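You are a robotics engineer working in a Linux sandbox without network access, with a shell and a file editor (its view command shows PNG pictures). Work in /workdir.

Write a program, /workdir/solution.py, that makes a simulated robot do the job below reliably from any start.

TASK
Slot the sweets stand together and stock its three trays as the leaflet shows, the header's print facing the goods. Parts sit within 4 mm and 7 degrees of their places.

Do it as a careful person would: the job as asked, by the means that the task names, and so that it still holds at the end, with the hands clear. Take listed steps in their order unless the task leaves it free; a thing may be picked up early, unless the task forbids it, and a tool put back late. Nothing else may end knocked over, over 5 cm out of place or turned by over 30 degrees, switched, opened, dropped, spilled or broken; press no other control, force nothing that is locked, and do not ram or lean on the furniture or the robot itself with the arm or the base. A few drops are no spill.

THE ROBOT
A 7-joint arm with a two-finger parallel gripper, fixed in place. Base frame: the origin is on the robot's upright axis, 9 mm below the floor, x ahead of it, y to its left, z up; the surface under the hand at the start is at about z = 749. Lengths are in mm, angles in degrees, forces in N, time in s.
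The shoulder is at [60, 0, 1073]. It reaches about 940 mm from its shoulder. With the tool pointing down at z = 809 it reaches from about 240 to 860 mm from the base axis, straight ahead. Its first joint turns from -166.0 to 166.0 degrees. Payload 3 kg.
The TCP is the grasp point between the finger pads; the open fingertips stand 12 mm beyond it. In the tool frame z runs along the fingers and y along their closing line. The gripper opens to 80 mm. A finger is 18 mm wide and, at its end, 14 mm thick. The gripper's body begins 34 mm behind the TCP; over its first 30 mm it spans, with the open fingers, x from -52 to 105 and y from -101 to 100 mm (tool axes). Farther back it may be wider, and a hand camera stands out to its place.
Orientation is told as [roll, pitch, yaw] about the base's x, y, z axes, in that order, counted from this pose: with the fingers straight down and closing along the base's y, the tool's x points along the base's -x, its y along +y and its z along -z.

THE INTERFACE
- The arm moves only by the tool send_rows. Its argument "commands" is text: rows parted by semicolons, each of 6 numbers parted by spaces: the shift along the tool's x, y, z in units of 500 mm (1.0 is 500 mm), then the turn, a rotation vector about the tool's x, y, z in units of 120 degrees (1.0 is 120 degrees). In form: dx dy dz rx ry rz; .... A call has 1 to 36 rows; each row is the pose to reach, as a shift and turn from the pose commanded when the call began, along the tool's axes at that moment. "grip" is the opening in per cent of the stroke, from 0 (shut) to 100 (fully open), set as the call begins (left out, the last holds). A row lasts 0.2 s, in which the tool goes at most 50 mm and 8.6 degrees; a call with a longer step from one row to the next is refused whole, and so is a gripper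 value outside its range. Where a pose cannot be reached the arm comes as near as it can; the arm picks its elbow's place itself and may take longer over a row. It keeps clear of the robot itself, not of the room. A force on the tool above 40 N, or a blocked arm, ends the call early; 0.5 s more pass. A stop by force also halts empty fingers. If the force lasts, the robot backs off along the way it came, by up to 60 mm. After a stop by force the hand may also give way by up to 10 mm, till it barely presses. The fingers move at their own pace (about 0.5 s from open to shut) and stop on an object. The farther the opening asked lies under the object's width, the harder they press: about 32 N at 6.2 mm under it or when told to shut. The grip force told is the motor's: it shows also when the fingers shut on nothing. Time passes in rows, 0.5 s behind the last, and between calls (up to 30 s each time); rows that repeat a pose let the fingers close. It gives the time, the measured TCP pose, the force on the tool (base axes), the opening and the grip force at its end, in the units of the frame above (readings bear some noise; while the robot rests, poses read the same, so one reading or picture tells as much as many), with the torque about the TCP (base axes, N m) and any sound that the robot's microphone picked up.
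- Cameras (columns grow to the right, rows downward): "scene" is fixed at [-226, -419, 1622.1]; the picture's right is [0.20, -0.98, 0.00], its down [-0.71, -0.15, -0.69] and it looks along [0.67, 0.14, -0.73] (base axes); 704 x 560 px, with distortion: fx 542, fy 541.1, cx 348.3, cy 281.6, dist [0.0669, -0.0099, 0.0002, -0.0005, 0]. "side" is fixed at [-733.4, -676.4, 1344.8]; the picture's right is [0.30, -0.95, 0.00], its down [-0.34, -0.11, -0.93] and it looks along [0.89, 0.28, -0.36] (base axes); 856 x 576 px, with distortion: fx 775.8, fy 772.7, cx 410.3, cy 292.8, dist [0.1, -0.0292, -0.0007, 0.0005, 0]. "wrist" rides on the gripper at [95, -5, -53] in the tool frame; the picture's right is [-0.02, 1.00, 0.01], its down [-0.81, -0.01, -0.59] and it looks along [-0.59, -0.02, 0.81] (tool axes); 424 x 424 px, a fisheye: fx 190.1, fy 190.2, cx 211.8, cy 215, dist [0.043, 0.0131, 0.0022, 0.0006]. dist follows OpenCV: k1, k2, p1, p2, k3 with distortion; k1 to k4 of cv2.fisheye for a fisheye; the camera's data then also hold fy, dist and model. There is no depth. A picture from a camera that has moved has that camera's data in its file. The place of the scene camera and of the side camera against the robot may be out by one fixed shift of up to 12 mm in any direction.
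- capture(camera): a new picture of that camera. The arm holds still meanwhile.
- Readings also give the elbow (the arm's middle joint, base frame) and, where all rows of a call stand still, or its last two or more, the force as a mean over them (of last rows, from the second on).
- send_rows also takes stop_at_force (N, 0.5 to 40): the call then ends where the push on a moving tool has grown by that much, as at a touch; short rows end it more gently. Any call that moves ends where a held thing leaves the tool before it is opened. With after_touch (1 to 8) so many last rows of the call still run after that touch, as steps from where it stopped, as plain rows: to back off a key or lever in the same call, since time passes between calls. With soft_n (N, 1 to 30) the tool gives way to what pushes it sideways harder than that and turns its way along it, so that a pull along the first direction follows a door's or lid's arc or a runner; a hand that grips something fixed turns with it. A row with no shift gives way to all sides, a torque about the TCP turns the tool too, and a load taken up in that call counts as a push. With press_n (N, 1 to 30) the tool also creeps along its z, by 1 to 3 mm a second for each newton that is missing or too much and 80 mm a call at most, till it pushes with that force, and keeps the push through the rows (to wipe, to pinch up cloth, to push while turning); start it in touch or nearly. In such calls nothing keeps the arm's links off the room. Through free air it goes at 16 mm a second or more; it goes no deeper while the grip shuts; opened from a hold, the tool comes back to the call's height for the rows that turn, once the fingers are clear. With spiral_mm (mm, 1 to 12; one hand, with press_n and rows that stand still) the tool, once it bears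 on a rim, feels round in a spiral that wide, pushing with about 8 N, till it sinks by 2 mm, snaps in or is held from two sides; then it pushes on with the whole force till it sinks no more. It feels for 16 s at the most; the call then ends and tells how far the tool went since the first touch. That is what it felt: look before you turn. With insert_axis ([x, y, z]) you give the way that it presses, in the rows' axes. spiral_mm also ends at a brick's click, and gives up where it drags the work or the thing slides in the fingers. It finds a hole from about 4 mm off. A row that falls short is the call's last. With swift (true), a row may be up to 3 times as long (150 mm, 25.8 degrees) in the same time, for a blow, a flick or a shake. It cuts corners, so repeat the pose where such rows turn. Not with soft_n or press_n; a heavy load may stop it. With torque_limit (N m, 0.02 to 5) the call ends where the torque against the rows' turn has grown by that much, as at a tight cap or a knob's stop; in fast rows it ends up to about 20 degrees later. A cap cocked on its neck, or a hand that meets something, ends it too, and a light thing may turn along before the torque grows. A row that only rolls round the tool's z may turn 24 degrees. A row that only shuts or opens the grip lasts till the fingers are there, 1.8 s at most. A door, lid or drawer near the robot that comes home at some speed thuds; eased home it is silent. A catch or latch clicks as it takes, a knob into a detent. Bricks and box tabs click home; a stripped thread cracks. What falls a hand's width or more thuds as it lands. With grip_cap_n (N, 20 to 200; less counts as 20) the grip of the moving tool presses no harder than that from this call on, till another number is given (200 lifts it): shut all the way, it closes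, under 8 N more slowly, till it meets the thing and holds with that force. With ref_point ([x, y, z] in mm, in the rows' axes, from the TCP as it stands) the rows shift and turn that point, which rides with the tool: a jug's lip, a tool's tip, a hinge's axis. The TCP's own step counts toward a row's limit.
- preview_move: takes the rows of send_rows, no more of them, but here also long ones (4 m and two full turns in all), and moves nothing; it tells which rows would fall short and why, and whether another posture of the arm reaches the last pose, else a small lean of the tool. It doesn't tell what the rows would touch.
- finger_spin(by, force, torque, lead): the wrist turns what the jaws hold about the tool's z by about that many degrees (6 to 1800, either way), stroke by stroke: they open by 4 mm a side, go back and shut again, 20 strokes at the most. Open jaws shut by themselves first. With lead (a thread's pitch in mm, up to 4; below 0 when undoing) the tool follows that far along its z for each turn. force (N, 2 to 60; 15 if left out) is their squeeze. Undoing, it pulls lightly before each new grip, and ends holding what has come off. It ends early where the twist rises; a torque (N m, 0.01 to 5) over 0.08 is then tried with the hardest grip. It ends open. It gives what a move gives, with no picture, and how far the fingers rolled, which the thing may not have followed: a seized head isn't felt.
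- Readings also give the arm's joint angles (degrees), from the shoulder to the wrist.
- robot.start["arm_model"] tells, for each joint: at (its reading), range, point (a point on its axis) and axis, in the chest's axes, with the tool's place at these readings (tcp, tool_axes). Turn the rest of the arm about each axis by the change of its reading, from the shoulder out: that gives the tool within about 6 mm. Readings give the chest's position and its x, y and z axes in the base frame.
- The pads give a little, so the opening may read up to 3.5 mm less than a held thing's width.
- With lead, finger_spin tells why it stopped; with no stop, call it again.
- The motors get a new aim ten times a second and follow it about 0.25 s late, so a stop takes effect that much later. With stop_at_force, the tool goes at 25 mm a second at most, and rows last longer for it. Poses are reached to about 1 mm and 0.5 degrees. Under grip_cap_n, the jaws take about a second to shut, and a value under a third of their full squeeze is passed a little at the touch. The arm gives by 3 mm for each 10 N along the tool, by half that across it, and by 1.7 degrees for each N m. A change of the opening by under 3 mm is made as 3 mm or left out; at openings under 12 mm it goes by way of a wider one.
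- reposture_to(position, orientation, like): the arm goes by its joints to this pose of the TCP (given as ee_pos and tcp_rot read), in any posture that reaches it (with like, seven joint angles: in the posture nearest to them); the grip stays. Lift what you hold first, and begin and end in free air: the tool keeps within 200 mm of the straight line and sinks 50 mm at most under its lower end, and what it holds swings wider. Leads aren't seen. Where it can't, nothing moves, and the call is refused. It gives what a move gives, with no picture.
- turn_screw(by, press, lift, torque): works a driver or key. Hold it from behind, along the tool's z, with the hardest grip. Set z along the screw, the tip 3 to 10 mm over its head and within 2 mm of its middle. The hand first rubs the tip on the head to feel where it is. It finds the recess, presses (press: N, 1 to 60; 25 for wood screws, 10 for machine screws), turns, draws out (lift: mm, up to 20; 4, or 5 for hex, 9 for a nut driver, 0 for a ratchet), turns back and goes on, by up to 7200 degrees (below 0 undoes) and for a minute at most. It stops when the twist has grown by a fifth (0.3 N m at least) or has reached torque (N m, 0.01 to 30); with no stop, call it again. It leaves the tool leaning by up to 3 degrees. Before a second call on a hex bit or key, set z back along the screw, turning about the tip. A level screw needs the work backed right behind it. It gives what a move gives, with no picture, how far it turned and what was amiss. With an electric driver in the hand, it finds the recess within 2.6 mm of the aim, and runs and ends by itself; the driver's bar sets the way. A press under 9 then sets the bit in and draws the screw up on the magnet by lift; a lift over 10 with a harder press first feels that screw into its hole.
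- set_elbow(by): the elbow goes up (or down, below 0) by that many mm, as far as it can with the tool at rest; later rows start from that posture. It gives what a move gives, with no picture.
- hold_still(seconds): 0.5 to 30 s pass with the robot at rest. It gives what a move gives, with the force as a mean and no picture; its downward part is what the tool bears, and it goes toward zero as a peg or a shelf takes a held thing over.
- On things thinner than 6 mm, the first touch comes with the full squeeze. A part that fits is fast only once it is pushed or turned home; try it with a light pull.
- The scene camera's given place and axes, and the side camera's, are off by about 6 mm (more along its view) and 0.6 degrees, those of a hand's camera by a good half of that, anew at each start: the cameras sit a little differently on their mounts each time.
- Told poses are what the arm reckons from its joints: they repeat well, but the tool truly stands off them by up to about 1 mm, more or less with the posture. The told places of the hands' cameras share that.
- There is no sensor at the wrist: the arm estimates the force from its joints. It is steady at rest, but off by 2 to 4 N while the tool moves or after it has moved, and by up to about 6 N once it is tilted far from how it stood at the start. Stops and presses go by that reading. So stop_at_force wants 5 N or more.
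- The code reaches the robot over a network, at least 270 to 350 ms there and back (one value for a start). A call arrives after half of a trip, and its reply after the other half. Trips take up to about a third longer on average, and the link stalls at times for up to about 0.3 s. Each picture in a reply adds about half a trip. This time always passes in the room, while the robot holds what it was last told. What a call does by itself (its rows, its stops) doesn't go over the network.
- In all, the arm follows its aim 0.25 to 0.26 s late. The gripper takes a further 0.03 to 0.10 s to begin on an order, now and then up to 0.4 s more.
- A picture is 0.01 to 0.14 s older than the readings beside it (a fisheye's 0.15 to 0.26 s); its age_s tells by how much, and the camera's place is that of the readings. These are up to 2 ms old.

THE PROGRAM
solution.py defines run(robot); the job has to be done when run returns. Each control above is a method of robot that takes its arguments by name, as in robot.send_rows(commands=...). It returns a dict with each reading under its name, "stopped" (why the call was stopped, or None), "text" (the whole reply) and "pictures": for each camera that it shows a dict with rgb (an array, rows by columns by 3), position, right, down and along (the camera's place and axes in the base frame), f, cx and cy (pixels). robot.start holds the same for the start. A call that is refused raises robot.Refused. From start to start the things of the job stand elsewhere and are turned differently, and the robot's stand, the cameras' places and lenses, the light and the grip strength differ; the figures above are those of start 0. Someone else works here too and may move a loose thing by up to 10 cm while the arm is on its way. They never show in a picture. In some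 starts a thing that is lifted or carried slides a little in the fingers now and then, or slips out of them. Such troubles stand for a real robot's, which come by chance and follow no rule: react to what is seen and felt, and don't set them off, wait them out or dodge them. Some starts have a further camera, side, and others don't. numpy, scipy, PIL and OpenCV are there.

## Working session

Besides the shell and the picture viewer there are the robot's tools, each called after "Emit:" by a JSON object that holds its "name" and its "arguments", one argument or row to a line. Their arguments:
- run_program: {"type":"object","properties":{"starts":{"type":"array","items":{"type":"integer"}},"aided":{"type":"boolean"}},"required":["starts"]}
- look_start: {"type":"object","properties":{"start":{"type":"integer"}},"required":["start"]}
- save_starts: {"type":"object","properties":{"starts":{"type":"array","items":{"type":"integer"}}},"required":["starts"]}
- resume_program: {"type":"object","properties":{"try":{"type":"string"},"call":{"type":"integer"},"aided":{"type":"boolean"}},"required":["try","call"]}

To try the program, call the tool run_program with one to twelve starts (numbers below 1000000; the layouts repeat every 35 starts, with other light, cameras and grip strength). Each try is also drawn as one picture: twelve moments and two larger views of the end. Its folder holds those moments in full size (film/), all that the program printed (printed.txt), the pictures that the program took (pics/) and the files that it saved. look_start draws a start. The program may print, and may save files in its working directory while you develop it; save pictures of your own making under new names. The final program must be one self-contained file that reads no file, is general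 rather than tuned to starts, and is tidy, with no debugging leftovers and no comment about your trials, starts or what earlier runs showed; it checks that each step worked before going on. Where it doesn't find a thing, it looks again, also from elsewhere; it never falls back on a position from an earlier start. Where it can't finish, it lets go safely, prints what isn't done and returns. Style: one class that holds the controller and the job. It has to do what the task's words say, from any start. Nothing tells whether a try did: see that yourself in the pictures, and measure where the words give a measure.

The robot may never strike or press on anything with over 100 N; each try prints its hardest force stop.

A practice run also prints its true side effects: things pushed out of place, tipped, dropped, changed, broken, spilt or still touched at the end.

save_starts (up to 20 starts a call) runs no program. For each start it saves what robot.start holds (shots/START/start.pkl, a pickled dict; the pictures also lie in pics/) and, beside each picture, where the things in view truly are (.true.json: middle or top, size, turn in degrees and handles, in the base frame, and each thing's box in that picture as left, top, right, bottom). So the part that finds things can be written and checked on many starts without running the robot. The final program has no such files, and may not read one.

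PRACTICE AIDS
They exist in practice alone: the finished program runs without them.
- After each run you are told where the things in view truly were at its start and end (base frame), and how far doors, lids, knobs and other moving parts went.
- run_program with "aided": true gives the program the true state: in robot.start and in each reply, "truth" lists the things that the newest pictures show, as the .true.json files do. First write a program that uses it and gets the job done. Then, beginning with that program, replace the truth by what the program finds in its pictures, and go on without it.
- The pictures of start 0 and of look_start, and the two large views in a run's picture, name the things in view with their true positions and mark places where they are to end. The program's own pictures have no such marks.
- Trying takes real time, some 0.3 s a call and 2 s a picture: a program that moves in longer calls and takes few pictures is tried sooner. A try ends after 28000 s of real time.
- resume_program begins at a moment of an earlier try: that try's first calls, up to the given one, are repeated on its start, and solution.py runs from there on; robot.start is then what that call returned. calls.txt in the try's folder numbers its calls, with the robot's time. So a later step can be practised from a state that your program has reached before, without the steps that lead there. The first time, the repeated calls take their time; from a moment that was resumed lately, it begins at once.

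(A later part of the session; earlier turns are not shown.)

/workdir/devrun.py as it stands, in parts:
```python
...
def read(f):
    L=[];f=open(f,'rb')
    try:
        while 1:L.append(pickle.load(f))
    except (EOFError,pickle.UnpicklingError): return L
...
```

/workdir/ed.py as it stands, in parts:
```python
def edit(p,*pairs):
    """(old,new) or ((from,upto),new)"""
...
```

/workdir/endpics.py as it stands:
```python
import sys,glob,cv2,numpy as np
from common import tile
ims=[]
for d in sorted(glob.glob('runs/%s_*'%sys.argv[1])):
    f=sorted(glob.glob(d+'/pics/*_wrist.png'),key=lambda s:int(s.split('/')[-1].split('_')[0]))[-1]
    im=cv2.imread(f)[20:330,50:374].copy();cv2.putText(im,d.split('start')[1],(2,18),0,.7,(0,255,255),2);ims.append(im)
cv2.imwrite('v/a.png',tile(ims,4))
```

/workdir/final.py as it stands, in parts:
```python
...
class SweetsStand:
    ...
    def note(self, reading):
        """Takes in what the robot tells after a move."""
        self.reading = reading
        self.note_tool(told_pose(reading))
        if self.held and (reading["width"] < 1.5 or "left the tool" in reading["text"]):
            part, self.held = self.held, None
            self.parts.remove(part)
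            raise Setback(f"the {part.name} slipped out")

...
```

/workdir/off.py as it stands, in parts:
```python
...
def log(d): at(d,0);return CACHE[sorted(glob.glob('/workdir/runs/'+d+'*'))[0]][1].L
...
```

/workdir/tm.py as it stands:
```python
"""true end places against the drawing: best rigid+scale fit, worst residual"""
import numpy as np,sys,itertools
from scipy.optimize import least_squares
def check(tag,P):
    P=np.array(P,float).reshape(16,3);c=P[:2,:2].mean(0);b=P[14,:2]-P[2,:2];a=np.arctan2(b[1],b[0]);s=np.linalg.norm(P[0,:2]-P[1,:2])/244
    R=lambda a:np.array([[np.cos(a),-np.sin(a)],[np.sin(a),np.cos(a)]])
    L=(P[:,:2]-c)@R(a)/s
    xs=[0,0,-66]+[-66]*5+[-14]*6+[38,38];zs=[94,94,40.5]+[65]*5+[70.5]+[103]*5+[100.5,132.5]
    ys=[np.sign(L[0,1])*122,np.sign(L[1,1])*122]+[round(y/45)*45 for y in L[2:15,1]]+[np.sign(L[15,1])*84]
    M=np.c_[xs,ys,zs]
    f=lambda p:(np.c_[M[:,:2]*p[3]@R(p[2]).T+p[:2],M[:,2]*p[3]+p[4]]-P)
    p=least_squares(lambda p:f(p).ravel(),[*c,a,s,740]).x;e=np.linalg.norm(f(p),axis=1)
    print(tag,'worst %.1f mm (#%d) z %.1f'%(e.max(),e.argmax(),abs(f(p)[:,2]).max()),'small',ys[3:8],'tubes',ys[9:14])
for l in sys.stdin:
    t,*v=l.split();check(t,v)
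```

View /workdir/v/a.png

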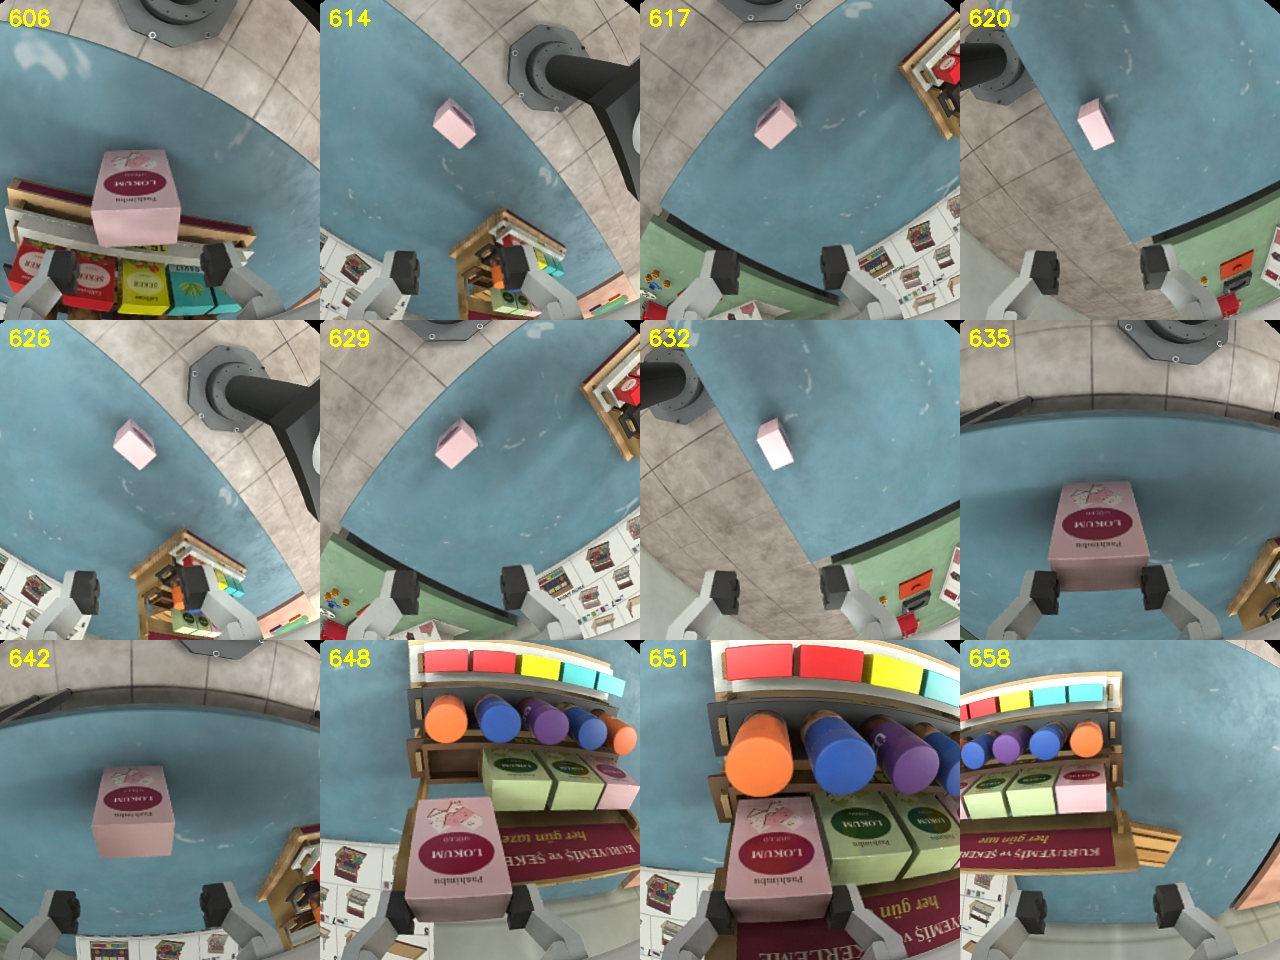

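```bash
cd /workdir && cat > stub_321.py <<'E'
def run(robot):
    r=robot.start
    print({k:r.get(k) for k in ('ee_pos','width','finger_force','stopped')},[l for l in r['text'].split('\n') if 'sound' in l or 'left' in l or 'halt' in l])
    r=robot.send_rows(commands='0 0 -0.025 0 0 0; 0 0 -0.05 0 0 0')
    print({k:r.get(k) for k in ('ee_pos','width','finger_force','stopped')})
E
cp stub_321.py solution.py; cat > t13.py <<'E'
from off import *
F=[]
for d in sorted(glob.glob('runs/06[2378]_*')+glob.glob('runs/057_*')+glob.glob('runs/072_*')+glob.glob('runs/082_*')):
    shut=False
    for n,(m,k,o) in enumerate(read(d+'/log.pkl')):
        if 'grip' in k: shut=k['grip']==0 and 'grip_cap_n' in k
        if shut and 'finger_force' in o and o['width']>1.5: F.append((o['finger_force'],d[5:],n,o['width'],(o['stopped'] or '')[:50]))
F.sort();print(len(F),np.percentile([f[0] for f in F],[0.5,1,10,50]))
for f in F[:12]: print(f)
E
python3 t13.py
```

```text
10674 [15.7365 16.     17.1    20.    ]
(0.0, '057_start228', 502, 6.2, 'stopped in row 6: the held thing left the tool; th')
(0.0, '062_start249', 452, 20.0, 'stopped in row 30: the held thing left the tool; t')
(0.0, '062_start251', 60, 14.1, 'stopped in row 4: the held thing left the tool; th')
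(0.0, '062_start251', 462, 20.5, 'stopped in row 4: the held thing left the tool; th')
(0.0, '063_start263', 48, 14.6, 'stopped in row 6: the held thing left the tool; th')
(0.0, '063_start263', 311, 13.4, 'stopped in row 3: the held thing left the tool; th')
(0.0, '067_start261', 265, 7.3, 'stopped in row 6: the held thing left the tool; th')
(0.0, '067_start265', 253, 3.8, 'stopped in row 10: the held thing left the tool; t')
(0.0, '067_start265', 554, 22.7, 'stopped in row 5: the held thing left the tool; th')
(0.0, '067_start267', 527, 30.3, 'stopped in row 4: the held thing left the tool; th')
(0.0, '068_start283', 72, 22.3, 'stopped in row 18: the held thing left the tool; t')
(0.1, '057_start223', 366, 6.3, 'stopped in row 7: the held thing left the tool; th')
```

Emit:
{"name": "resume_program", "arguments": {
  "try": "083_start321",
  "call": 610
}}

```text
start 321: the program ran to its end; ended at 1446 s after 1 calls; force stops 1, the hardest at 40 N; side effects: none; picture: runs/085_start321/film.png
truly, at the start (base frame, mm): side board middle [704.0, 232.0, 833.0], turned -10.0 degrees; side board middle [737.0, 226.0, 833.0], turned -10.0 degrees; white stand tray middle [598.0, 371.0, 752.0], turned -96.0 degrees; mint gum pack middle [376.0, 190.0, 771.0], turned 158.0 degrees; mint gum pack middle [364.0, -212.0, 771.0], turned -87.0 degrees; lemon drop pack middle [669.0, -156.0, 771.0], turned -117.0 degrees; cherry drop pack middle [425.0, -257.0, 771.0], turned -75.0 degrees; cherry drop pack middle [537.0, -171.0, 771.0], turned 101.0 degrees; black stand tray middle [370.0, 435.0, 752.0], turned -87.0 degrees; hazelnut tube middle [675.0, -410.0, 779.0], turned 15.0 degrees; peanut tube middle [716.0, -54.0, 779.0], turned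 165.0 degrees; raisin tube middle [454.0, -185.0, 779.0], turned 133.0 degrees; peanut tube middle [400.0, -406.0, 779.0], turned 154.0 degrees; hazelnut tube middle [371.0, -500.0, 779.0], turned 168.0 degrees; brown stand tray middle [479.0, 391.0, 752.0], turned 101.0 degrees; rose delight pack middle [395.0, 3.0, 778.0], turned 114.0 degrees
truly, at the end (base frame, mm): side board middle [540.0, -74.0, 832.0], turned -84.0 degrees; side board middle [516.0, 158.0, 832.0], turned -84.0 degrees; white stand tray middle [465.0, 35.0, 781.0], turned 96.0 degrees; mint gum pack middle [461.0, 78.0, 804.0], turned -84.0 degrees; mint gum pack middle [456.0, 119.0, 804.0], turned -84.0 degrees; lemon drop pack middle [465.0, 36.0, 804.0], turned -84.0 degrees; cherry drop pack middle [469.0, -8.0, 804.0], turned -84.0 degrees; cherry drop pack middle [474.0, -50.0, 804.0], turned 96.0 degrees; black stand tray middle [515.0, 41.0, 810.0], turned 96.0 degrees; hazelnut tube middle [523.0, -45.0, 840.0], turned 118.0 degrees; peanut tube middle [519.0, -2.0, 840.0], turned 128.0 degrees; raisin tube middle [514.0, 40.0, 840.0], turned 29.0 degrees; peanut tube middle [510.0, 83.0, 840.0], turned 170.0 degrees; hazelnut tube middle [505.0, 125.0, 840.0], turned -116.0 degrees; brown stand tray middle [564.0, 46.0, 838.0], turned -84.0 degrees; rose delight pack middle [378.0, -306.0, 778.0], turned 90.0 degrees
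{'ee_pos': [377.1, -306.0, 826.1], 'width': 43.3, 'finger_force': 0.1, 'stopped': 'stopped in row 7: the force on the tool passed its limit at 40 N (the readings are from after the stop); the commanded pose is now the measured one'} []
{'ee_pos': [376.9, -305.9, 851.2], 'width': 43.3, 'finger_force': 0.0, 'stopped': None}
```

```bash
cd /workdir && sed -i 's/^for f in F\[:12\]: print(f)/for f in [f for f in F if "left the" not in f[4]][:8]: print(f)/' t13.py && python3 t13.py && python3 - <<'E'
from ed import edit
edit('src/d_move.py',('''        """Takes in what the robot tells after a move."""
''','''        """Takes in what the robot tells after a move. Fingers that have lost their part shut, or halt without force."""
'''),('''        if self.held and (reading["width"] < 1.5 or "left the tool" in reading["text"]):
''','''        if self.held and (reading["width"] < 1.5 or reading["finger_force"] < 1 or "left the tool" in reading["text"]):
'''))
E
sh build.sh; cp final.py solution.py; cp final.py /tmp/final_086.py; awk 'length>120' solution.py | wc -l
python3 - <<'E'
from off import *
K={}
for d in sorted(glob.glob('runs/068_*')):
    for m,k,o in read(d+'/log.pkl'): K.setdefault(m,set()).add('finger_force' in o)
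print(K)
E
```

```text
10674 [15.7365 16.     17.1    20.    ]
(0.1, '062_start251', 588, 8.6, '')
(15.4, '057_start223', 261, 36.3, '')
(15.4, '063_start258', 253, 36.4, '')
(15.4, '063_start258', 429, 47.2, '')
(15.5, '057_start223', 469, 46.6, '')
(15.5, '057_start223', 503, 46.6, '')
(15.5, '057_start228', 433, 46.7, 'stopped in row 7: the force on the tool changed by')
(15.5, '063_start258', 420, 47.2, '')
0
{'start': {True}, 'send_rows': {True}, 'capture': {False}, 'set_elbow': {True}}
```

```bash
cd /workdir && python3 - <<'E'
from off import *
import subprocess
K={}
for f in subprocess.getoutput('grep -l UNWIND runs/0[5-8]*/out.txt').split()[:6]:
    for m,k,o in read(f.replace('out.txt','log.pkl')): K.setdefault(m,set()).add('finger_force' in o)
print(K)
E
cmp solution.py final.py && echo same
```

```text
{'start': {True}, 'send_rows': {True}, 'capture': {False}, 'set_elbow': {True}, 'reposture_to': {True}}
same
```

Emit:
{"name": "run_program", "arguments": {
  "starts": [324,325,326,327,328,329,330,331,332,333]
}}

```text
start 324: the program ran to its end; ended at 1304 s after 542 calls; force stops 0; side effects: none; picture: runs/086_start324/film.png
truly, at the start (base frame, mm): side board middle [305.0, 758.0, 836.0], turned 44.0 degrees; side board middle [330.0, 783.0, 836.0], turned 44.0 degrees; white stand tray middle [210.0, 727.0, 751.0], turned 124.0 degrees; mint gum pack middle [491.0, 255.0, 771.0], turned -19.0 degrees; mint gum pack middle [564.0, 405.0, 771.0], turned -44.0 degrees; lemon drop pack middle [377.0, 175.0, 771.0], turned -140.0 degrees; cherry drop pack middle [509.0, 185.0, 771.0], turned -139.0 degrees; cherry drop pack middle [570.0, 184.0, 771.0], turned 8.0 degrees; black stand tray middle [31.0, 629.0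, 751.0], turned 116.0 degrees; hazelnut tube middle [493.0, 67.0, 779.0], turned 180.0 degrees; peanut tube middle [303.0, 193.0, 779.0], turned -135.0 degrees; raisin tube middle [711.0, 186.0, 779.0], turned 155.0 degrees; peanut tube middle [592.0, 29.0, 779.0], turned -163.0 degrees; hazelnut tube middle [422.0, 142.0, 779.0], turned 8.0 degrees; brown stand tray middle [97.0, 669.0, 751.0], turned 115.0 degrees; rose delight pack middle [554.0, 119.0, 778.0], turned 42.0 degrees
truly, at the end (base frame, mm): side board middle [422.0, 344.0, 835.0], turned -67.0 degrees; side board middle [327.0, 568.0, 835.0], turned -67.0 degrees; white stand tray middle [314.0, 430.0, 781.0], turned 113.0 degrees; mint gum pack middle [296.0, 472.0, 806.0], turned 113.0 degrees; mint gum pack middle [279.0, 513.0, 806.0], turned -67.0 degrees; lemon drop pack middle [313.0, 431.0, 806.0], turned -67.0 degrees; cherry drop pack middle [331.0, 390.0, 806.0], turned -67.0 degrees; cherry drop pack middle [349.0, 348.0, 806.0], turned 113.0 degrees; black stand tray middle [362.0, 450.0, 811.0], turned 113.0 degrees; hazelnut tube middle [397.0, 369.0, 843.0], turned -157.0 degrees; peanut tube middle [380.0, 409.0, 843.0], turned 68.0 degrees; raisin tube middle [362.0, 451.0, 843.0], turned -91.0 degrees; peanut tube middle [344.0, 492.0, 843.0], turned -101.0 degrees; hazelnut tube middle [327.0, 533.0, 843.0], turned 31.0 degrees; brown stand tray middle [410.0, 471.0, 841.0], turned 113.0 degrees; rose delight pack middle [377.0, 548.0, 873.0], turned -67.0 degrees
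The stand is built and stocked.

start 325: the program ran to its end; ended at 1368 s after 562 calls; force stops 0; side effects: none; picture: runs/086_start325/film.png
truly, at the start (base frame, mm): side board middle [703.0, 552.0, 825.0], turned 12.0 degrees; side board middle [735.0, 559.0, 825.0], turned 12.0 degrees; white stand tray middle [410.0, 540.0, 747.0], turned -90.0 degrees; mint gum pack middle [560.0, -180.0, 765.0], turned 156.0 degrees; mint gum pack middle [731.0, -59.0, 765.0], turned -160.0 degrees; lemon drop pack middle [783.0, 126.0, 765.0], turned -91.0 degrees; cherry drop pack middle [636.0, -307.0, 765.0], turned 167.0 degrees; cherry drop pack middle [789.0, -101.0, 765.0], turned 105.0 degrees; black stand tray middle [306.0, 527.0, 747.0], turned -81.0 degrees; hazelnut tube middle [717.0, 334.0, 772.0], turned -175.0 degrees; peanut tube middle [756.0, -196.0, 772.0], turned 48.0 degrees; raisin tube middle [777.0, 61.0, 772.0], turned 1.0 degrees; peanut tube middle [600.0, -118.0, 772.0], turned 83.0 degrees; hazelnut tube middle [542.0, -42.0, 772.0], turned -134.0 degrees; brown stand tray middle [522.0, 586.0, 747.0], turned -81.0 degrees; rose delight pack middle [486.0, 22.0, 772.0], turned 117.0 degrees
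truly, at the end (base frame, mm): side board middle [573.0, 131.0, 824.0], turned -85.0 degrees; side board middle [553.0, 357.0, 824.0], turned -85.0 degrees; white stand tray middle [502.0, 239.0, 775.0], turned -85.0 degrees; mint gum pack middle [499.0, 281.0, 797.0], turned -85.0 degrees; mint gum pack middle [495.0, 323.0, 797.0], turned -85.0 degrees; lemon drop pack middle [502.0, 239.0, 797.0], turned 95.0 degrees; cherry drop pack middle [506.0, 198.0, 797.0], turned -85.0 degrees; cherry drop pack middle [509.0, 156.0, 797.0], turned -85.0 degrees; black stand tray middle [550.0, 243.0, 803.0], turned -85.0 degrees; hazelnut tube middle [541.0, 326.0, 833.0], turned 170.0 degrees; peanut tube middle [546.0, 284.0, 833.0], turned 103.0 degrees; raisin tube middle [549.0, 243.0, 833.0], turned 146.0 degrees; peanut tube middle [553.0, 202.0, 833.0], turned 56.0 degrees; hazelnut tube middle [557.0, 160.0, 833.0], turned -77.0 degrees; brown stand tray middle [599.0, 247.0, 830.0], turned -85.0 degrees; rose delight pack middle [606.0, 169.0, 860.0], turned 95.0 degrees
The stand is built and stocked.

start 326: the program ran to its end; ended at 1256 s after 528 calls; force stops 0; side effects: none; picture: runs/086_start326/film.png
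truly, at the start (base frame, mm): side board middle [230.0, 793.0, 825.0], turned 46.0 degrees; side board middle [254.0, 818.0, 825.0], turned 46.0 degrees; white stand tray middle [34.0, 590.0, 742.0], turned -36.0 degrees; mint gum pack middle [532.0, 618.0, 761.0], turned 63.0 degrees; mint gum pack middle [811.0, 217.0, 761.0], turned 122.0 degrees; lemon drop pack middle [562.0, 399.0, 761.0], turned -105.0 degrees; cherry drop pack middle [558.0, 103.0, 761.0], turned 170.0 degrees; cherry drop pack middle [337.0, 370.0, 761.0], turned -89.0 degrees; black stand tray middle [141.0, 733.0, 742.0], turned -28.0 degrees; hazelnut tube middle [630.0, 240.0, 769.0], turned 87.0 degrees; peanut tube middle [724.0, 390.0, 769.0], turned -139.0 degrees; raisin tube middle [684.0, 126.0, 769.0], turned 166.0 degrees; peanut tube middle [765.0, 323.0, 769.0], turned -140.0 degrees; hazelnut tube middle [653.0, 73.0, 769.0], turned -85.0 degrees; brown stand tray middle [49.0, 688.0, 742.0], turned 147.0 degrees; rose delight pack middle [535.0, 273.0, 768.0], turned -144.0 degrees
truly, at the end (base frame, mm): side board middle [492.0, 453.0, 824.0], turned -42.0 degrees; side board middle [312.0, 614.0, 824.0], turned -42.0 degrees; white stand tray middle [359.0, 485.0, 771.0], turned -42.0 degrees; mint gum pack middle [294.0, 545.0, 795.0], turned 138.0 degrees; mint gum pack middle [327.0, 515.0, 795.0], turned -42.0 degrees; lemon drop pack middle [359.0, 486.0, 795.0], turned -42.0 degrees; cherry drop pack middle [393.0, 455.0, 795.0], turned -42.0 degrees; cherry drop pack middle [426.0, 427.0, 795.0], turned -42.0 degrees; black stand tray middle [393.0, 523.0, 801.0], turned -42.0 degrees; hazelnut tube middle [327.0, 582.0, 833.0], turned 135.0 degrees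; peanut tube middle [359.0, 553.0, 833.0], turned -81.0 degrees; raisin tube middle [393.0, 523.0, 833.0], turned -116.0 degrees; peanut tube middle [425.0, 493.0, 833.0], turned -152.0 degrees; hazelnut tube middle [459.0, 464.0, 833.0], turned 3.0 degrees; brown stand tray middle [427.0, 562.0, 830.0], turned -42.0 degrees; rose delight pack middle [366.0, 617.0, 862.0], turned 138.0 degrees
The stand is built and stocked.

start 327: the program ran to its end; ended at 1274 s after 541 calls; force stops 0; side effects: none; picture: runs/086_start327/film.png
truly, at the start (base frame, mm): side board middle [445.0, 588.0, 836.0], turned 23.0 degrees; side board middle [475.0, 601.0, 836.0], turned 23.0 degrees; white stand tray middle [124.0, 419.0, 756.0], turned -55.0 degrees; mint gum pack middle [653.0, 229.0, 775.0], turned 112.0 degrees; mint gum pack middle [527.0, 49.0, 775.0], turned 173.0 degrees; lemon drop pack middle [586.0, 166.0, 775.0], turned -154.0 degrees; cherry drop pack middle [686.0, 110.0, 775.0], turned 93.0 degrees; cherry drop pack middle [657.0, -25.0, 775.0], turned -47.0 degrees; black stand tray middle [211.0, 529.0, 756.0], turned -63.0 degrees; hazelnut tube middle [687.0, -110.0, 782.0], turned 38.0 degrees; peanut tube middle [637.0, 60.0, 782.0], turned -51.0 degrees; raisin tube middle [743.0, -61.0, 782.0], turned 140.0 degrees; peanut tube middle [635.0, 286.0, 782.0], turned -116.0 degrees; hazelnut tube middle [375.0, 75.0, 782.0], turned 72.0 degrees; brown stand tray middle [256.0, 602.0, 756.0], turned -62.0 degrees; rose delight pack middle [377.0, 138.0, 782.0], turned -146.0 degrees
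truly, at the end (base frame, mm): side board middle [496.0, 240.0, 835.0], turned -53.0 degrees; side board middle [358.0, 424.0, 835.0], turned -53.0 degrees; white stand tray middle [378.0, 295.0, 785.0], turned -53.0 degrees; mint gum pack middle [352.0, 329.0, 808.0], turned 128.0 degrees; mint gum pack middle [326.0, 362.0, 808.0], turned 127.0 degrees; lemon drop pack middle [378.0, 294.0, 808.0], turned -53.0 degrees; cherry drop pack middle [430.0, 227.0, 808.0], turned -53.0 degrees; cherry drop pack middle [403.0, 261.0, 808.0], turned 127.0 degrees; black stand tray middle [416.0, 324.0, 813.0], turned -53.0 degrees; hazelnut tube middle [364.0, 392.0, 843.0], turned 95.0 degrees; peanut tube middle [390.0, 358.0, 843.0], turned -64.0 degrees; raisin tube middle [415.0, 325.0, 843.0], turned 146.0 degrees; peanut tube middle [441.0, 290.0, 843.0], turned -179.0 degrees; hazelnut tube middle [467.0, 256.0, 843.0], turned 109.0 degrees; brown stand tray middle [456.0, 354.0, 841.0], turned -53.0 degrees; rose delight pack middle [409.0, 417.0, 871.0], turned 127.0 degrees
Setback: the rose pack slipped out
The stand is built and stocked.

start 328: the program ran to its end; ended at 1552 s after 637 calls; force stops 0; side effects: none; picture: runs/086_start328/film.png
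truly, at the start (base frame, mm): side board middle [261.0, 674.0, 832.0], turned 47.0 degrees; side board middle [284.0, 698.0, 832.0], turned 47.0 degrees; white stand tray middle [209.0, 626.0, 753.0], turned -44.0 degrees; mint gum pack middle [748.0, 241.0, 771.0], turned -6.0 degrees; mint gum pack middle [520.0, -91.0, 771.0], turned -171.0 degrees; lemon drop pack middle [584.0, 70.0, 771.0], turned -161.0 degrees; cherry drop pack middle [554.0, 116.0, 771.0], turned 25.0 degrees; cherry drop pack middle [636.0, 246.0, 771.0], turned -143.0 degrees; black stand tray middle [73.0, 531.0, 753.0], turned -56.0 degrees; hazelnut tube middle [741.0, 80.0, 778.0], turned 109.0 degrees; peanut tube middle [382.0, 123.0, 778.0], turned -151.0 degrees; raisin tube middle [662.0, 70.0, 778.0], turned 93.0 degrees; peanut tube middle [752.0, 197.0, 778.0], turned -142.0 degrees; hazelnut tube middle [602.0, 355.0, 778.0], turned 33.0 degrees; brown stand tray middle [131.0, 574.0, 753.0], turned -58.0 degrees; rose delight pack middle [827.0, 109.0, 778.0], turned 172.0 degrees
truly, at the end (base frame, mm): side board middle [491.0, 376.0, 831.0], turned -6.0 degrees; side board middle [263.0, 401.0, 831.0], turned -6.0 degrees; white stand tray middle [370.0, 327.0, 781.0], turned 174.0 degrees; mint gum pack middle [329.0, 332.0, 804.0], turned -6.0 degrees; mint gum pack middle [286.0, 336.0, 804.0], turned -6.0 degrees; lemon drop pack middle [371.0, 327.0, 804.0], turned 173.0 degrees; cherry drop pack middle [455.0, 318.0, 804.0], turned -6.0 degrees; cherry drop pack middle [413.0, 322.0, 804.0], turned 174.0 degrees; black stand tray middle [375.0, 375.0, 809.0], turned 174.0 degrees; hazelnut tube middle [291.0, 384.0, 839.0], turned 163.0 degrees; peanut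 tube middle [333.0, 379.0, 839.0], turned 174.0 degrees; raisin tube middle [375.0, 374.0, 839.0], turned -135.0 degrees; peanut tube middle [417.0, 371.0, 839.0], turned -177.0 degrees; hazelnut tube middle [459.0, 365.0, 839.0], turned 58.0 degrees; brown stand tray middle [381.0, 424.0, 837.0], turned 174.0 degrees; rose delight pack middle [303.0, 433.0, 867.0], turned 173.0 degrees
Setback: the peanut tube slipped out
Setback: the pistachio pack slipped out
The stand is built and stocked.

start 329: the program ran to its end; ended at 1297 s after 544 calls; force stops 0; side effects: none; picture: runs/086_start329/film.png
truly, at the start (base frame, mm): side board middle [487.0, 563.0, 836.0], turned 34.0 degrees; side board middle [515.0, 582.0, 836.0], turned 34.0 degrees; white stand tray middle [216.0, 527.0, 754.0], turned -61.0 degrees; mint gum pack middle [663.0, 5.0, 773.0], turned -45.0 degrees; mint gum pack middle [715.0, -160.0, 773.0], turned -28.0 degrees; lemon drop pack middle [557.0, -155.0, 773.0], turned -123.0 degrees; cherry drop pack middle [340.0, 143.0, 773.0], turned 84.0 degrees; cherry drop pack middle [789.0, -115.0, 773.0], turned 68.0 degrees; black stand tray middle [126.0, 506.0, 754.0], turned -66.0 degrees; hazelnut tube middle [707.0, 175.0, 781.0], turned -76.0 degrees; peanut tube middle [722.0, -4.0, 781.0], turned 166.0 degrees; raisin tube middle [419.0, -7.0, 781.0], turned -99.0 degrees; peanut tube middle [487.0, 87.0, 781.0], turned 27.0 degrees; hazelnut tube middle [350.0, 218.0, 781.0], turned -149.0 degrees; brown stand tray middle [290.0, 583.0, 754.0], turned -70.0 degrees; rose delight pack middle [588.0, 17.0, 780.0], turned 56.0 degrees
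truly, at the end (base frame, mm): side board middle [501.0, 156.0, 835.0], turned -80.0 degrees; side board middle [461.0, 388.0, 835.0], turned -80.0 degrees; white stand tray middle [419.0, 261.0, 783.0], turned -80.0 degrees; mint gum pack middle [405.0, 346.0, 807.0], turned -81.0 degrees; mint gum pack middle [412.0, 304.0, 807.0], turned 100.0 degrees; lemon drop pack middle [419.0, 261.0, 807.0], turned -79.0 degrees; cherry drop pack middle [433.0, 176.0, 807.0], turned 100.0 degrees; cherry drop pack middle [426.0, 218.0, 807.0], turned 100.0 degrees; black stand tray middle [468.0, 269.0, 812.0], turned -80.0 degrees; hazelnut tube middle [454.0, 355.0, 844.0], turned -77.0 degrees; peanut tube middle [461.0, 312.0, 844.0], turned 136.0 degrees; raisin tube middle [469.0, 270.0, 844.0], turned 131.0 degrees; peanut tube middle [476.0, 226.0, 844.0], turned -122.0 degrees; hazelnut tube middle [483.0, 184.0, 844.0], turned -140.0 degrees; brown stand tray middle [518.0, 278.0, 841.0], turned -80.0 degrees; rose delight pack middle [504.0, 358.0, 872.0], turned -81.0 degrees
Setback: the pistachio pack slipped out
Setback: the pistachio pack slipped out
The stand is built and stocked.

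start 330: the program ran to its end; ended at 1516 s after 603 calls; force stops 0; side effects: none; picture: runs/086_start330/film.png
truly, at the start (base frame, mm): side board middle [450.0, 706.0, 820.0], turned 17.0 degrees; side board middle [481.0, 715.0, 820.0], turned 17.0 degrees; white stand tray middle [239.0, 621.0, 742.0], turned 130.0 degrees; mint gum pack middle [599.0, -6.0, 760.0], turned -40.0 degrees; mint gum pack middle [646.0, 65.0, 760.0], turned -73.0 degrees; lemon drop pack middle [682.0, 446.0, 760.0], turned 135.0 degrees; cherry drop pack middle [750.0, 152.0, 760.0], turned 139.0 degrees; cherry drop pack middle [685.0, 11.0, 760.0], turned -152.0 degrees; black stand tray middle [328.0, 650.0, 742.0], turned -42.0 degrees; hazelnut tube middle [759.0, 227.0, 768.0], turned 21.0 degrees; peanut tube middle [786.0, 82.0, 768.0], turned -151.0 degrees; raisin tube middle [424.0, 218.0, 768.0], turned -102.0 degrees; peanut tube middle [514.0, 161.0, 768.0], turned -178.0 degrees; hazelnut tube middle [388.0, 291.0, 768.0], turned 38.0 degrees; brown stand tray middle [150.0, 583.0, 742.0], turned 132.0 degrees; rose delight pack middle [612.0, 500.0, 767.0], turned -49.0 degrees
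truly, at the end (base frame, mm): side board middle [550.0, 300.0, 819.0], turned -61.0 degrees; side board middle [440.0, 498.0, 819.0], turned -61.0 degrees; white stand tray middle [442.0, 369.0, 770.0], turned 119.0 degrees; mint gum pack middle [402.0, 442.0, 793.0], turned -61.0 degrees; mint gum pack middle [421.0, 406.0, 793.0], turned 119.0 degrees; lemon drop pack middle [442.0, 369.0, 793.0], turned 119.0 degrees; cherry drop pack middle [482.0, 297.0, 793.0], turned -61.0 degrees; cherry drop pack middle [461.0, 333.0, 793.0], turned -61.0 degrees; black stand tray middle [483.0, 393.0, 798.0], turned -61.0 degrees; hazelnut tube middle [442.0, 465.0, 828.0], turned 40.0 degrees; peanut tube middle [463.0, 429.0, 828.0], turned -172.0 degrees; raisin tube middle [483.0, 393.0, 828.0], turned -121.0 degrees; peanut tube middle [504.0, 356.0, 828.0], turned -159.0 degrees; hazelnut tube middle [524.0, 319.0, 828.0], turned 67.0 degrees; brown stand tray middle [526.0, 416.0, 826.0], turned 119.0 degrees; rose delight pack middle [489.0, 485.0, 855.0], turned 119.0 degrees
Setback: the lemon pack slipped out
Setback: the side board slipped out
Setback: the raisin tube slipped out
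The stand is built and stocked.

start 331: the program ran to its end; ended at 1599 s after 666 calls; force stops 0; side effects: none; picture: runs/086_start331/film.png
truly, at the start (base frame, mm): side board middle [151.0, 758.0, 827.0], turned 75.0 degrees; side board middle [159.0, 790.0, 827.0], turned 75.0 degrees; white stand tray middle [26.0, 705.0, 747.0], turned -36.0 degrees; mint gum pack middle [721.0, 188.0, 766.0], turned 31.0 degrees; mint gum pack middle [447.0, 551.0, 766.0], turned -142.0 degrees; lemon drop pack middle [508.0, 143.0, 766.0], turned 167.0 degrees; cherry drop pack middle [677.0, 409.0, 766.0], turned -29.0 degrees; cherry drop pack middle [497.0, 69.0, 766.0], turned -157.0 degrees; black stand tray middle [129.0, 392.0, 747.0], turned 143.0 degrees; hazelnut tube middle [528.0, 347.0, 773.0], turned -58.0 degrees; peanut tube middle [475.0, 425.0, 773.0], turned -124.0 degrees; raisin tube middle [614.0, 257.0, 773.0], turned 42.0 degrees; peanut tube middle [474.0, 202.0, 773.0], turned -45.0 degrees; hazelnut tube middle [373.0, 312.0, 773.0], turned -2.0 degrees; brown stand tray middle [-87.0, 636.0, 747.0], turned 157.0 degrees; rose delight pack middle [494.0, 696.0, 773.0], turned 76.0 degrees
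truly, at the end (base frame, mm): side board middle [171.0, 606.0, 826.0], turned 140.0 degrees; side board middle [346.0, 459.0, 826.0], turned 140.0 degrees; white stand tray middle [299.0, 580.0, 776.0], turned -40.0 degrees; mint gum pack middle [331.0, 553.0, 798.0], turned 140.0 degrees; mint gum pack middle [362.0, 525.0, 798.0], turned 140.0 degrees; lemon drop pack middle [298.0, 581.0, 798.0], turned -40.0 degrees; cherry drop pack middle [236.0, 634.0, 798.0], turned 140.0 degrees; cherry drop pack middle [268.0, 607.0, 798.0], turned -40.0 degrees; black stand tray middle [267.0, 542.0, 804.0], turned 140.0 degrees; hazelnut tube middle [332.0, 488.0, 834.0], turned 101.0 degrees; peanut tube middle [299.0, 515.0, 834.0], turned -74.0 degrees; raisin tube middle [267.0, 542.0, 834.0], turned 122.0 degrees; peanut tube middle [235.0, 569.0, 834.0], turned 14.0 degrees; hazelnut tube middle [203.0, 596.0, 834.0], turned 77.0 degrees; brown stand tray middle [236.0, 505.0, 832.0], turned 140.0 degrees; rose delight pack middle [175.0, 557.0, 862.0], turned -40.0 degrees
Setback: things have moved round the black tray
Setback: the black tray does not sit right
The stand is built and stocked.

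start 332: the program ran to its end; ended at 1432 s after 592 calls; force stops 0; side effects: none; picture: runs/086_start332/film.png
truly, at the start (base frame, mm): side board middle [510.0, 594.0, 823.0], turned 27.0 degrees; side board middle [540.0, 609.0, 823.0], turned 27.0 degrees; white stand tray middle [236.0, 590.0, 743.0], turned -37.0 degrees; mint gum pack middle [667.0, 444.0, 761.0], turned 52.0 degrees; mint gum pack middle [639.0, -111.0, 761.0], turned -66.0 degrees; lemon drop pack middle [396.0, 152.0, 761.0], turned 49.0 degrees; cherry drop pack middle [753.0, 1.0, 761.0], turned -32.0 degrees; cherry drop pack middle [370.0, 226.0, 761.0], turned 128.0 degrees; black stand tray middle [359.0, 623.0, 743.0], turned 125.0 degrees; hazelnut tube middle [908.0, 36.0, 769.0], turned -123.0 degrees; peanut tube middle [727.0, 83.0, 769.0], turned -153.0 degrees; raisin tube middle [450.0, 67.0, 769.0], turned 81.0 degrees; peanut tube middle [760.0, 252.0, 769.0], turned 83.0 degrees; hazelnut tube middle [579.0, 7.0, 769.0], turned 137.0 degrees; brown stand tray middle [239.0, 441.0, 743.0], turned -53.0 degrees; rose delight pack middle [656.0, -211.0, 769.0], turned 2.0 degrees
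truly, at the end (base frame, mm): side board middle [571.0, 212.0, 822.0], turned -64.0 degrees; side board middle [470.0, 419.0, 822.0], turned -64.0 degrees; white stand tray middle [464.0, 289.0, 771.0], turned -64.0 degrees; mint gum pack middle [428.0, 366.0, 795.0], turned -64.0 degrees; mint gum pack middle [446.0, 326.0, 795.0], turned 116.0 degrees; lemon drop pack middle [464.0, 289.0, 795.0], turned 116.0 degrees; cherry drop pack middle [483.0, 251.0, 795.0], turned 116.0 degrees; cherry drop pack middle [502.0, 212.0, 795.0], turned 116.0 degrees; black stand tray middle [508.0, 309.0, 800.0], turned 116.0 degrees; hazelnut tube middle [545.0, 232.0, 830.0], turned -48.0 degrees; peanut tube middle [490.0, 348.0, 830.0], turned -100.0 degrees; raisin tube middle [509.0, 309.0, 830.0], turned -43.0 degrees; peanut tube middle [527.0, 271.0, 830.0], turned 49.0 degrees; hazelnut tube middle [472.0, 387.0, 830.0], turned -178.0 degrees; brown stand tray middle [553.0, 331.0, 828.0], turned -64.0 degrees; rose delight pack middle [519.0, 402.0, 858.0], turned -65.0 degrees
Setback: the header does not sit right
The stand is built and stocked.

start 333: the program ran to its end; ended at 1543 s after 606 calls; force stops 0; side effects: none; picture: runs/086_start333/film.png
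truly, at the start (base frame, mm): side board middle [608.0, 388.0, 824.0], turned 6.0 degrees; side board middle [641.0, 391.0, 824.0], turned 6.0 degrees; white stand tray middle [245.0, 383.0, 746.0], turned -81.0 degrees; mint gum pack middle [687.0, -67.0, 764.0], turned -1.0 degrees; mint gum pack middle [385.0, -106.0, 764.0], turned 86.0 degrees; lemon drop pack middle [488.0, -208.0, 764.0], turned 46.0 degrees; cherry drop pack middle [505.0, -273.0, 764.0], turned 159.0 degrees; cherry drop pack middle [317.0, 67.0, 764.0], turned -24.0 degrees; black stand tray middle [444.0, 472.0, 746.0], turned 104.0 degrees; hazelnut tube middle [557.0, -457.0, 771.0], turned 23.0 degrees; peanut tube middle [542.0, -360.0, 771.0], turned -135.0 degrees; raisin tube middle [473.0, -430.0, 771.0], turned 166.0 degrees; peanut tube middle [472.0, -97.0, 771.0], turned -131.0 degrees; hazelnut tube middle [722.0, 199.0, 771.0], turned -4.0 degrees; brown stand tray middle [354.0, 378.0, 746.0], turned -78.0 degrees; rose delight pack middle [670.0, 28.0, 771.0], turned -148.0 degrees
truly, at the end (base frame, mm): side board middle [461.0, 212.0, 823.0], turned 106.0 degrees; side board middle [524.0, -6.0, 823.0], turned 106.0 degrees; white stand tray middle [552.0, 121.0, 774.0], turned 106.0 degrees; mint gum pack middle [575.0, 40.0, 796.0], turned -74.0 degrees; mint gum pack middle [564.0, 81.0, 796.0], turned 107.0 degrees; lemon drop pack middle [552.0, 121.0, 796.0], turned -74.0 degrees; cherry drop pack middle [540.0, 162.0, 796.0], turned -74.0 degrees; cherry drop pack middle [528.0, 201.0, 796.0], turned 106.0 degrees; black stand tray middle [505.0, 106.0, 802.0], turned -74.0 degrees; hazelnut tube middle [482.0, 186.0, 832.0], turned 129.0 degrees;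 peanut tube middle [494.0, 146.0, 832.0], turned 62.0 degrees; raisin tube middle [505.0, 106.0, 832.0], turned -79.0 degrees; peanut tube middle [517.0, 66.0, 832.0], turned -57.0 degrees; hazelnut tube middle [529.0, 26.0, 832.0], turned 152.0 degrees; brown stand tray middle [458.0, 93.0, 829.0], turned 106.0 degrees; rose delight pack middle [437.0, 168.0, 859.0], turned 106.0 degrees
Setback: things have moved round the black tray
The stand is built and stocked.
```

```bash
cd /workdir; python3 endpics.py 086 && python3 tm.py <<'E'
324 422 344 835 327 568 835 314 430 781 296 472 806 279 513 806 313 431 806 331 390 806 349 348 806 362 450 811 397 369 843 380 409 843 362 451 843 344 492 843 327 533 843 410 471 841 377 548 873
325 573 131 824 553 357 824 502 239 775 499 281 797 495 323 797 502 239 797 506 198 797 509 156 797 550 243 803 541 326 833 546 284 833 549 243 833 553 202 833 557 160 833 599 247 830 606 169 860
326 492 453 824 312 614 824 359 485 771 294 545 795 327 515 795 359 486 795 393 455 795 426 427 795 393 523 801 327 582 833 359 553 833 393 523 833 425 493 833 459 464 833 427 562 830 366 617 862
327 496 240 835 358 424 835 378 295 785 352 329 808 326 362 808 378 294 808 430 227 808 403 261 808 416 324 813 364 392 843 390 358 843 415 325 843 441 290 843 467 256 843 456 354 841 409 417 871
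328 491 376 831 263 401 831 370 327 781 329 332 804 286 336 804 371 327 804 455 318 804 413 322 804 375 375 809 291 384 839 333 379 839 375 374 839 417 371 839 459 365 839 381 424 837 303 433 867
329 501 156 835 461 388 835 419 261 783 405 346 807 412 304 807 419 261 807 433 176 807 426 218 807 468 269 812 454 355 844 461 312 844 469 270 844 476 226 844 483 184 844 518 278 841 504 358 872
330 550 300 819 440 498 819 442 369 770 402 442 793 421 406 793 442 369 793 482 297 793 461 333 793 483 393 798 442 465 828 463 429 828 483 393 828 504 356 828 524 319 828 526 416 826 489 485 855
331 171 606 826 346 459 826 299 580 776 331 553 798 362 525 798 298 581 798 236 634 798 268 607 798 267 542 804 332 488 834 299 515 834 267 542 834 235 569 834 203 596 834 236 505 832 175 557 862
332 571 212 822 470 419 822 464 289 771 428 366 795 446 326 795 464 289 795 483 251 795 502 212 795 508 309 800 545 232 830 490 348 830 509 309 830 527 271 830 472 387 830 553 331 828 519 402 858
333 461 212 823 524 -6 823 552 121 774 575 40 796 564 81 796 552 121 796 540 162 796 528 201 796 505 106 802 482 186 832 494 146 832 505 106 832 517 66 832 529 26 832 458 93 829 437 168 859
E
cmp solution.py runs/086_start333/solution.py && echo "solution.py is the tested file"; grep -nE 'print\(|open\(|truth|pickle|imwrite' solution.py
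```

```text
324 worst 1.2 mm (#5) z 0.5 small [45, 90, 0, -45, -90] tubes [-90, -45, 0, 45, 90]
325 worst 1.8 mm (#9) z 0.5 small [45, 90, 0, -45, -90] tubes [90, 45, 0, -45, -90]
326 worst 1.5 mm (#12) z 0.3 small [90, 45, 0, -45, -90] tubes [90, 45, 0, -45, -90]
327 worst 1.7 mm (#11) z 0.4 small [45, 90, 0, -90, -45] tubes [90, 45, 0, -45, -90]
328 worst 1.4 mm (#11) z 0.4 small [45, 90, 0, -90, -45] tubes [90, 45, 0, -45, -90]
329 worst 1.0 mm (#1) z 0.4 small [90, 45, 0, -90, -45] tubes [90, 45, 0, -45, -90]
330 worst 1.4 mm (#15) z 0.6 small [90, 45, 0, -90, -45] tubes [90, 45, 0, -45, -90]
331 worst 1.6 mm (#6) z 0.5 small [45, 90, 0, -90, -45] tubes [90, 45, 0, -45, -90]
332 worst 1.2 mm (#9) z 0.5 small [90, 45, 0, -45, -90] tubes [-90, 45, 0, -45, 90]
333 worst 1.5 mm (#6) z 0.6 small [90, 45, 0, -45, -90] tubes [-90, -45, 0, 45, 90]
solution.py is the tested file
1998:                print(f"Setback: {setback}")
2017:            print("Not done: " + ", ".join(left) if left else "The stand is built and stocked.")
```

View /workdir/v/a.png

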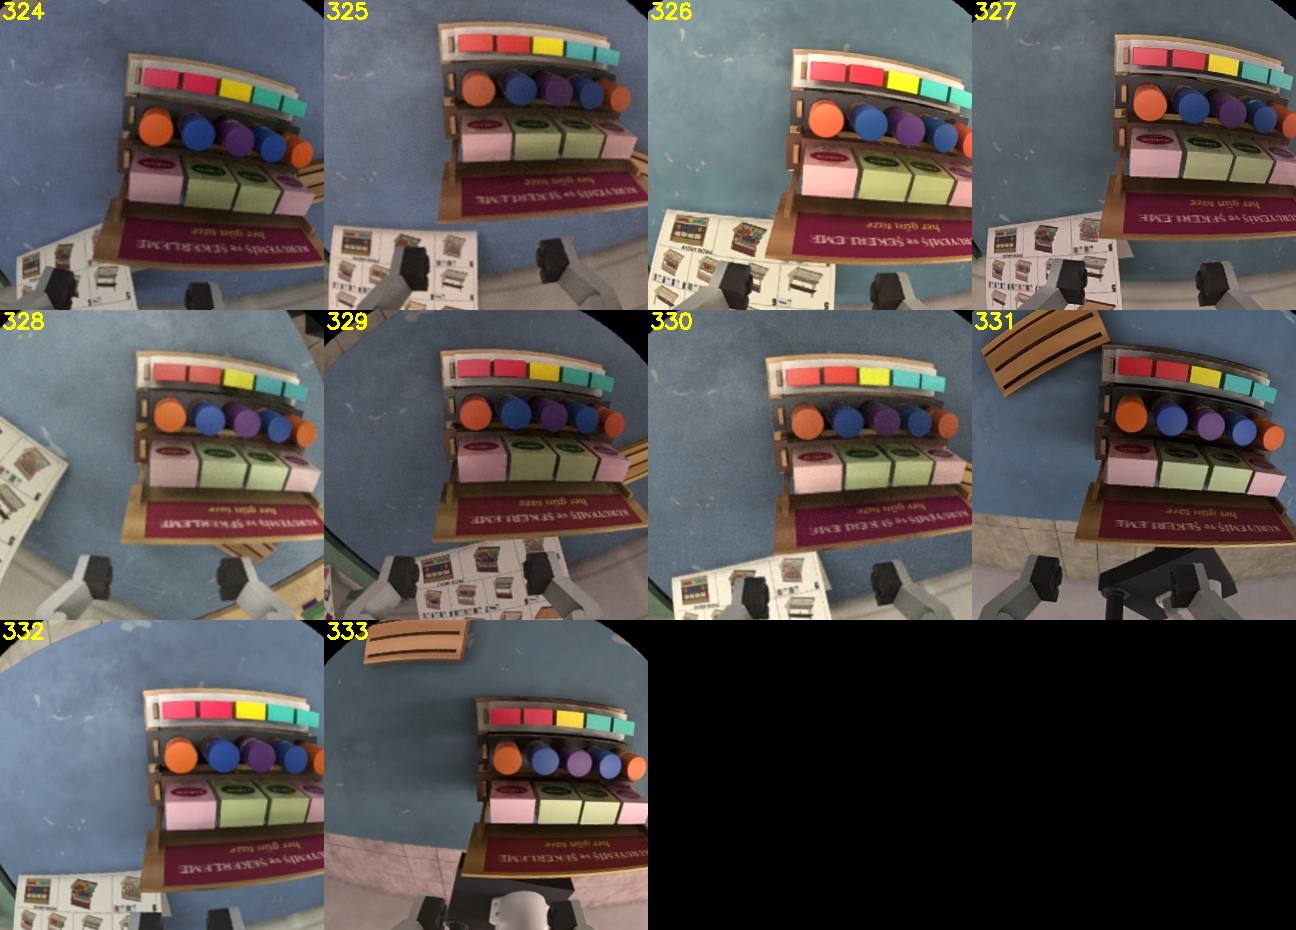

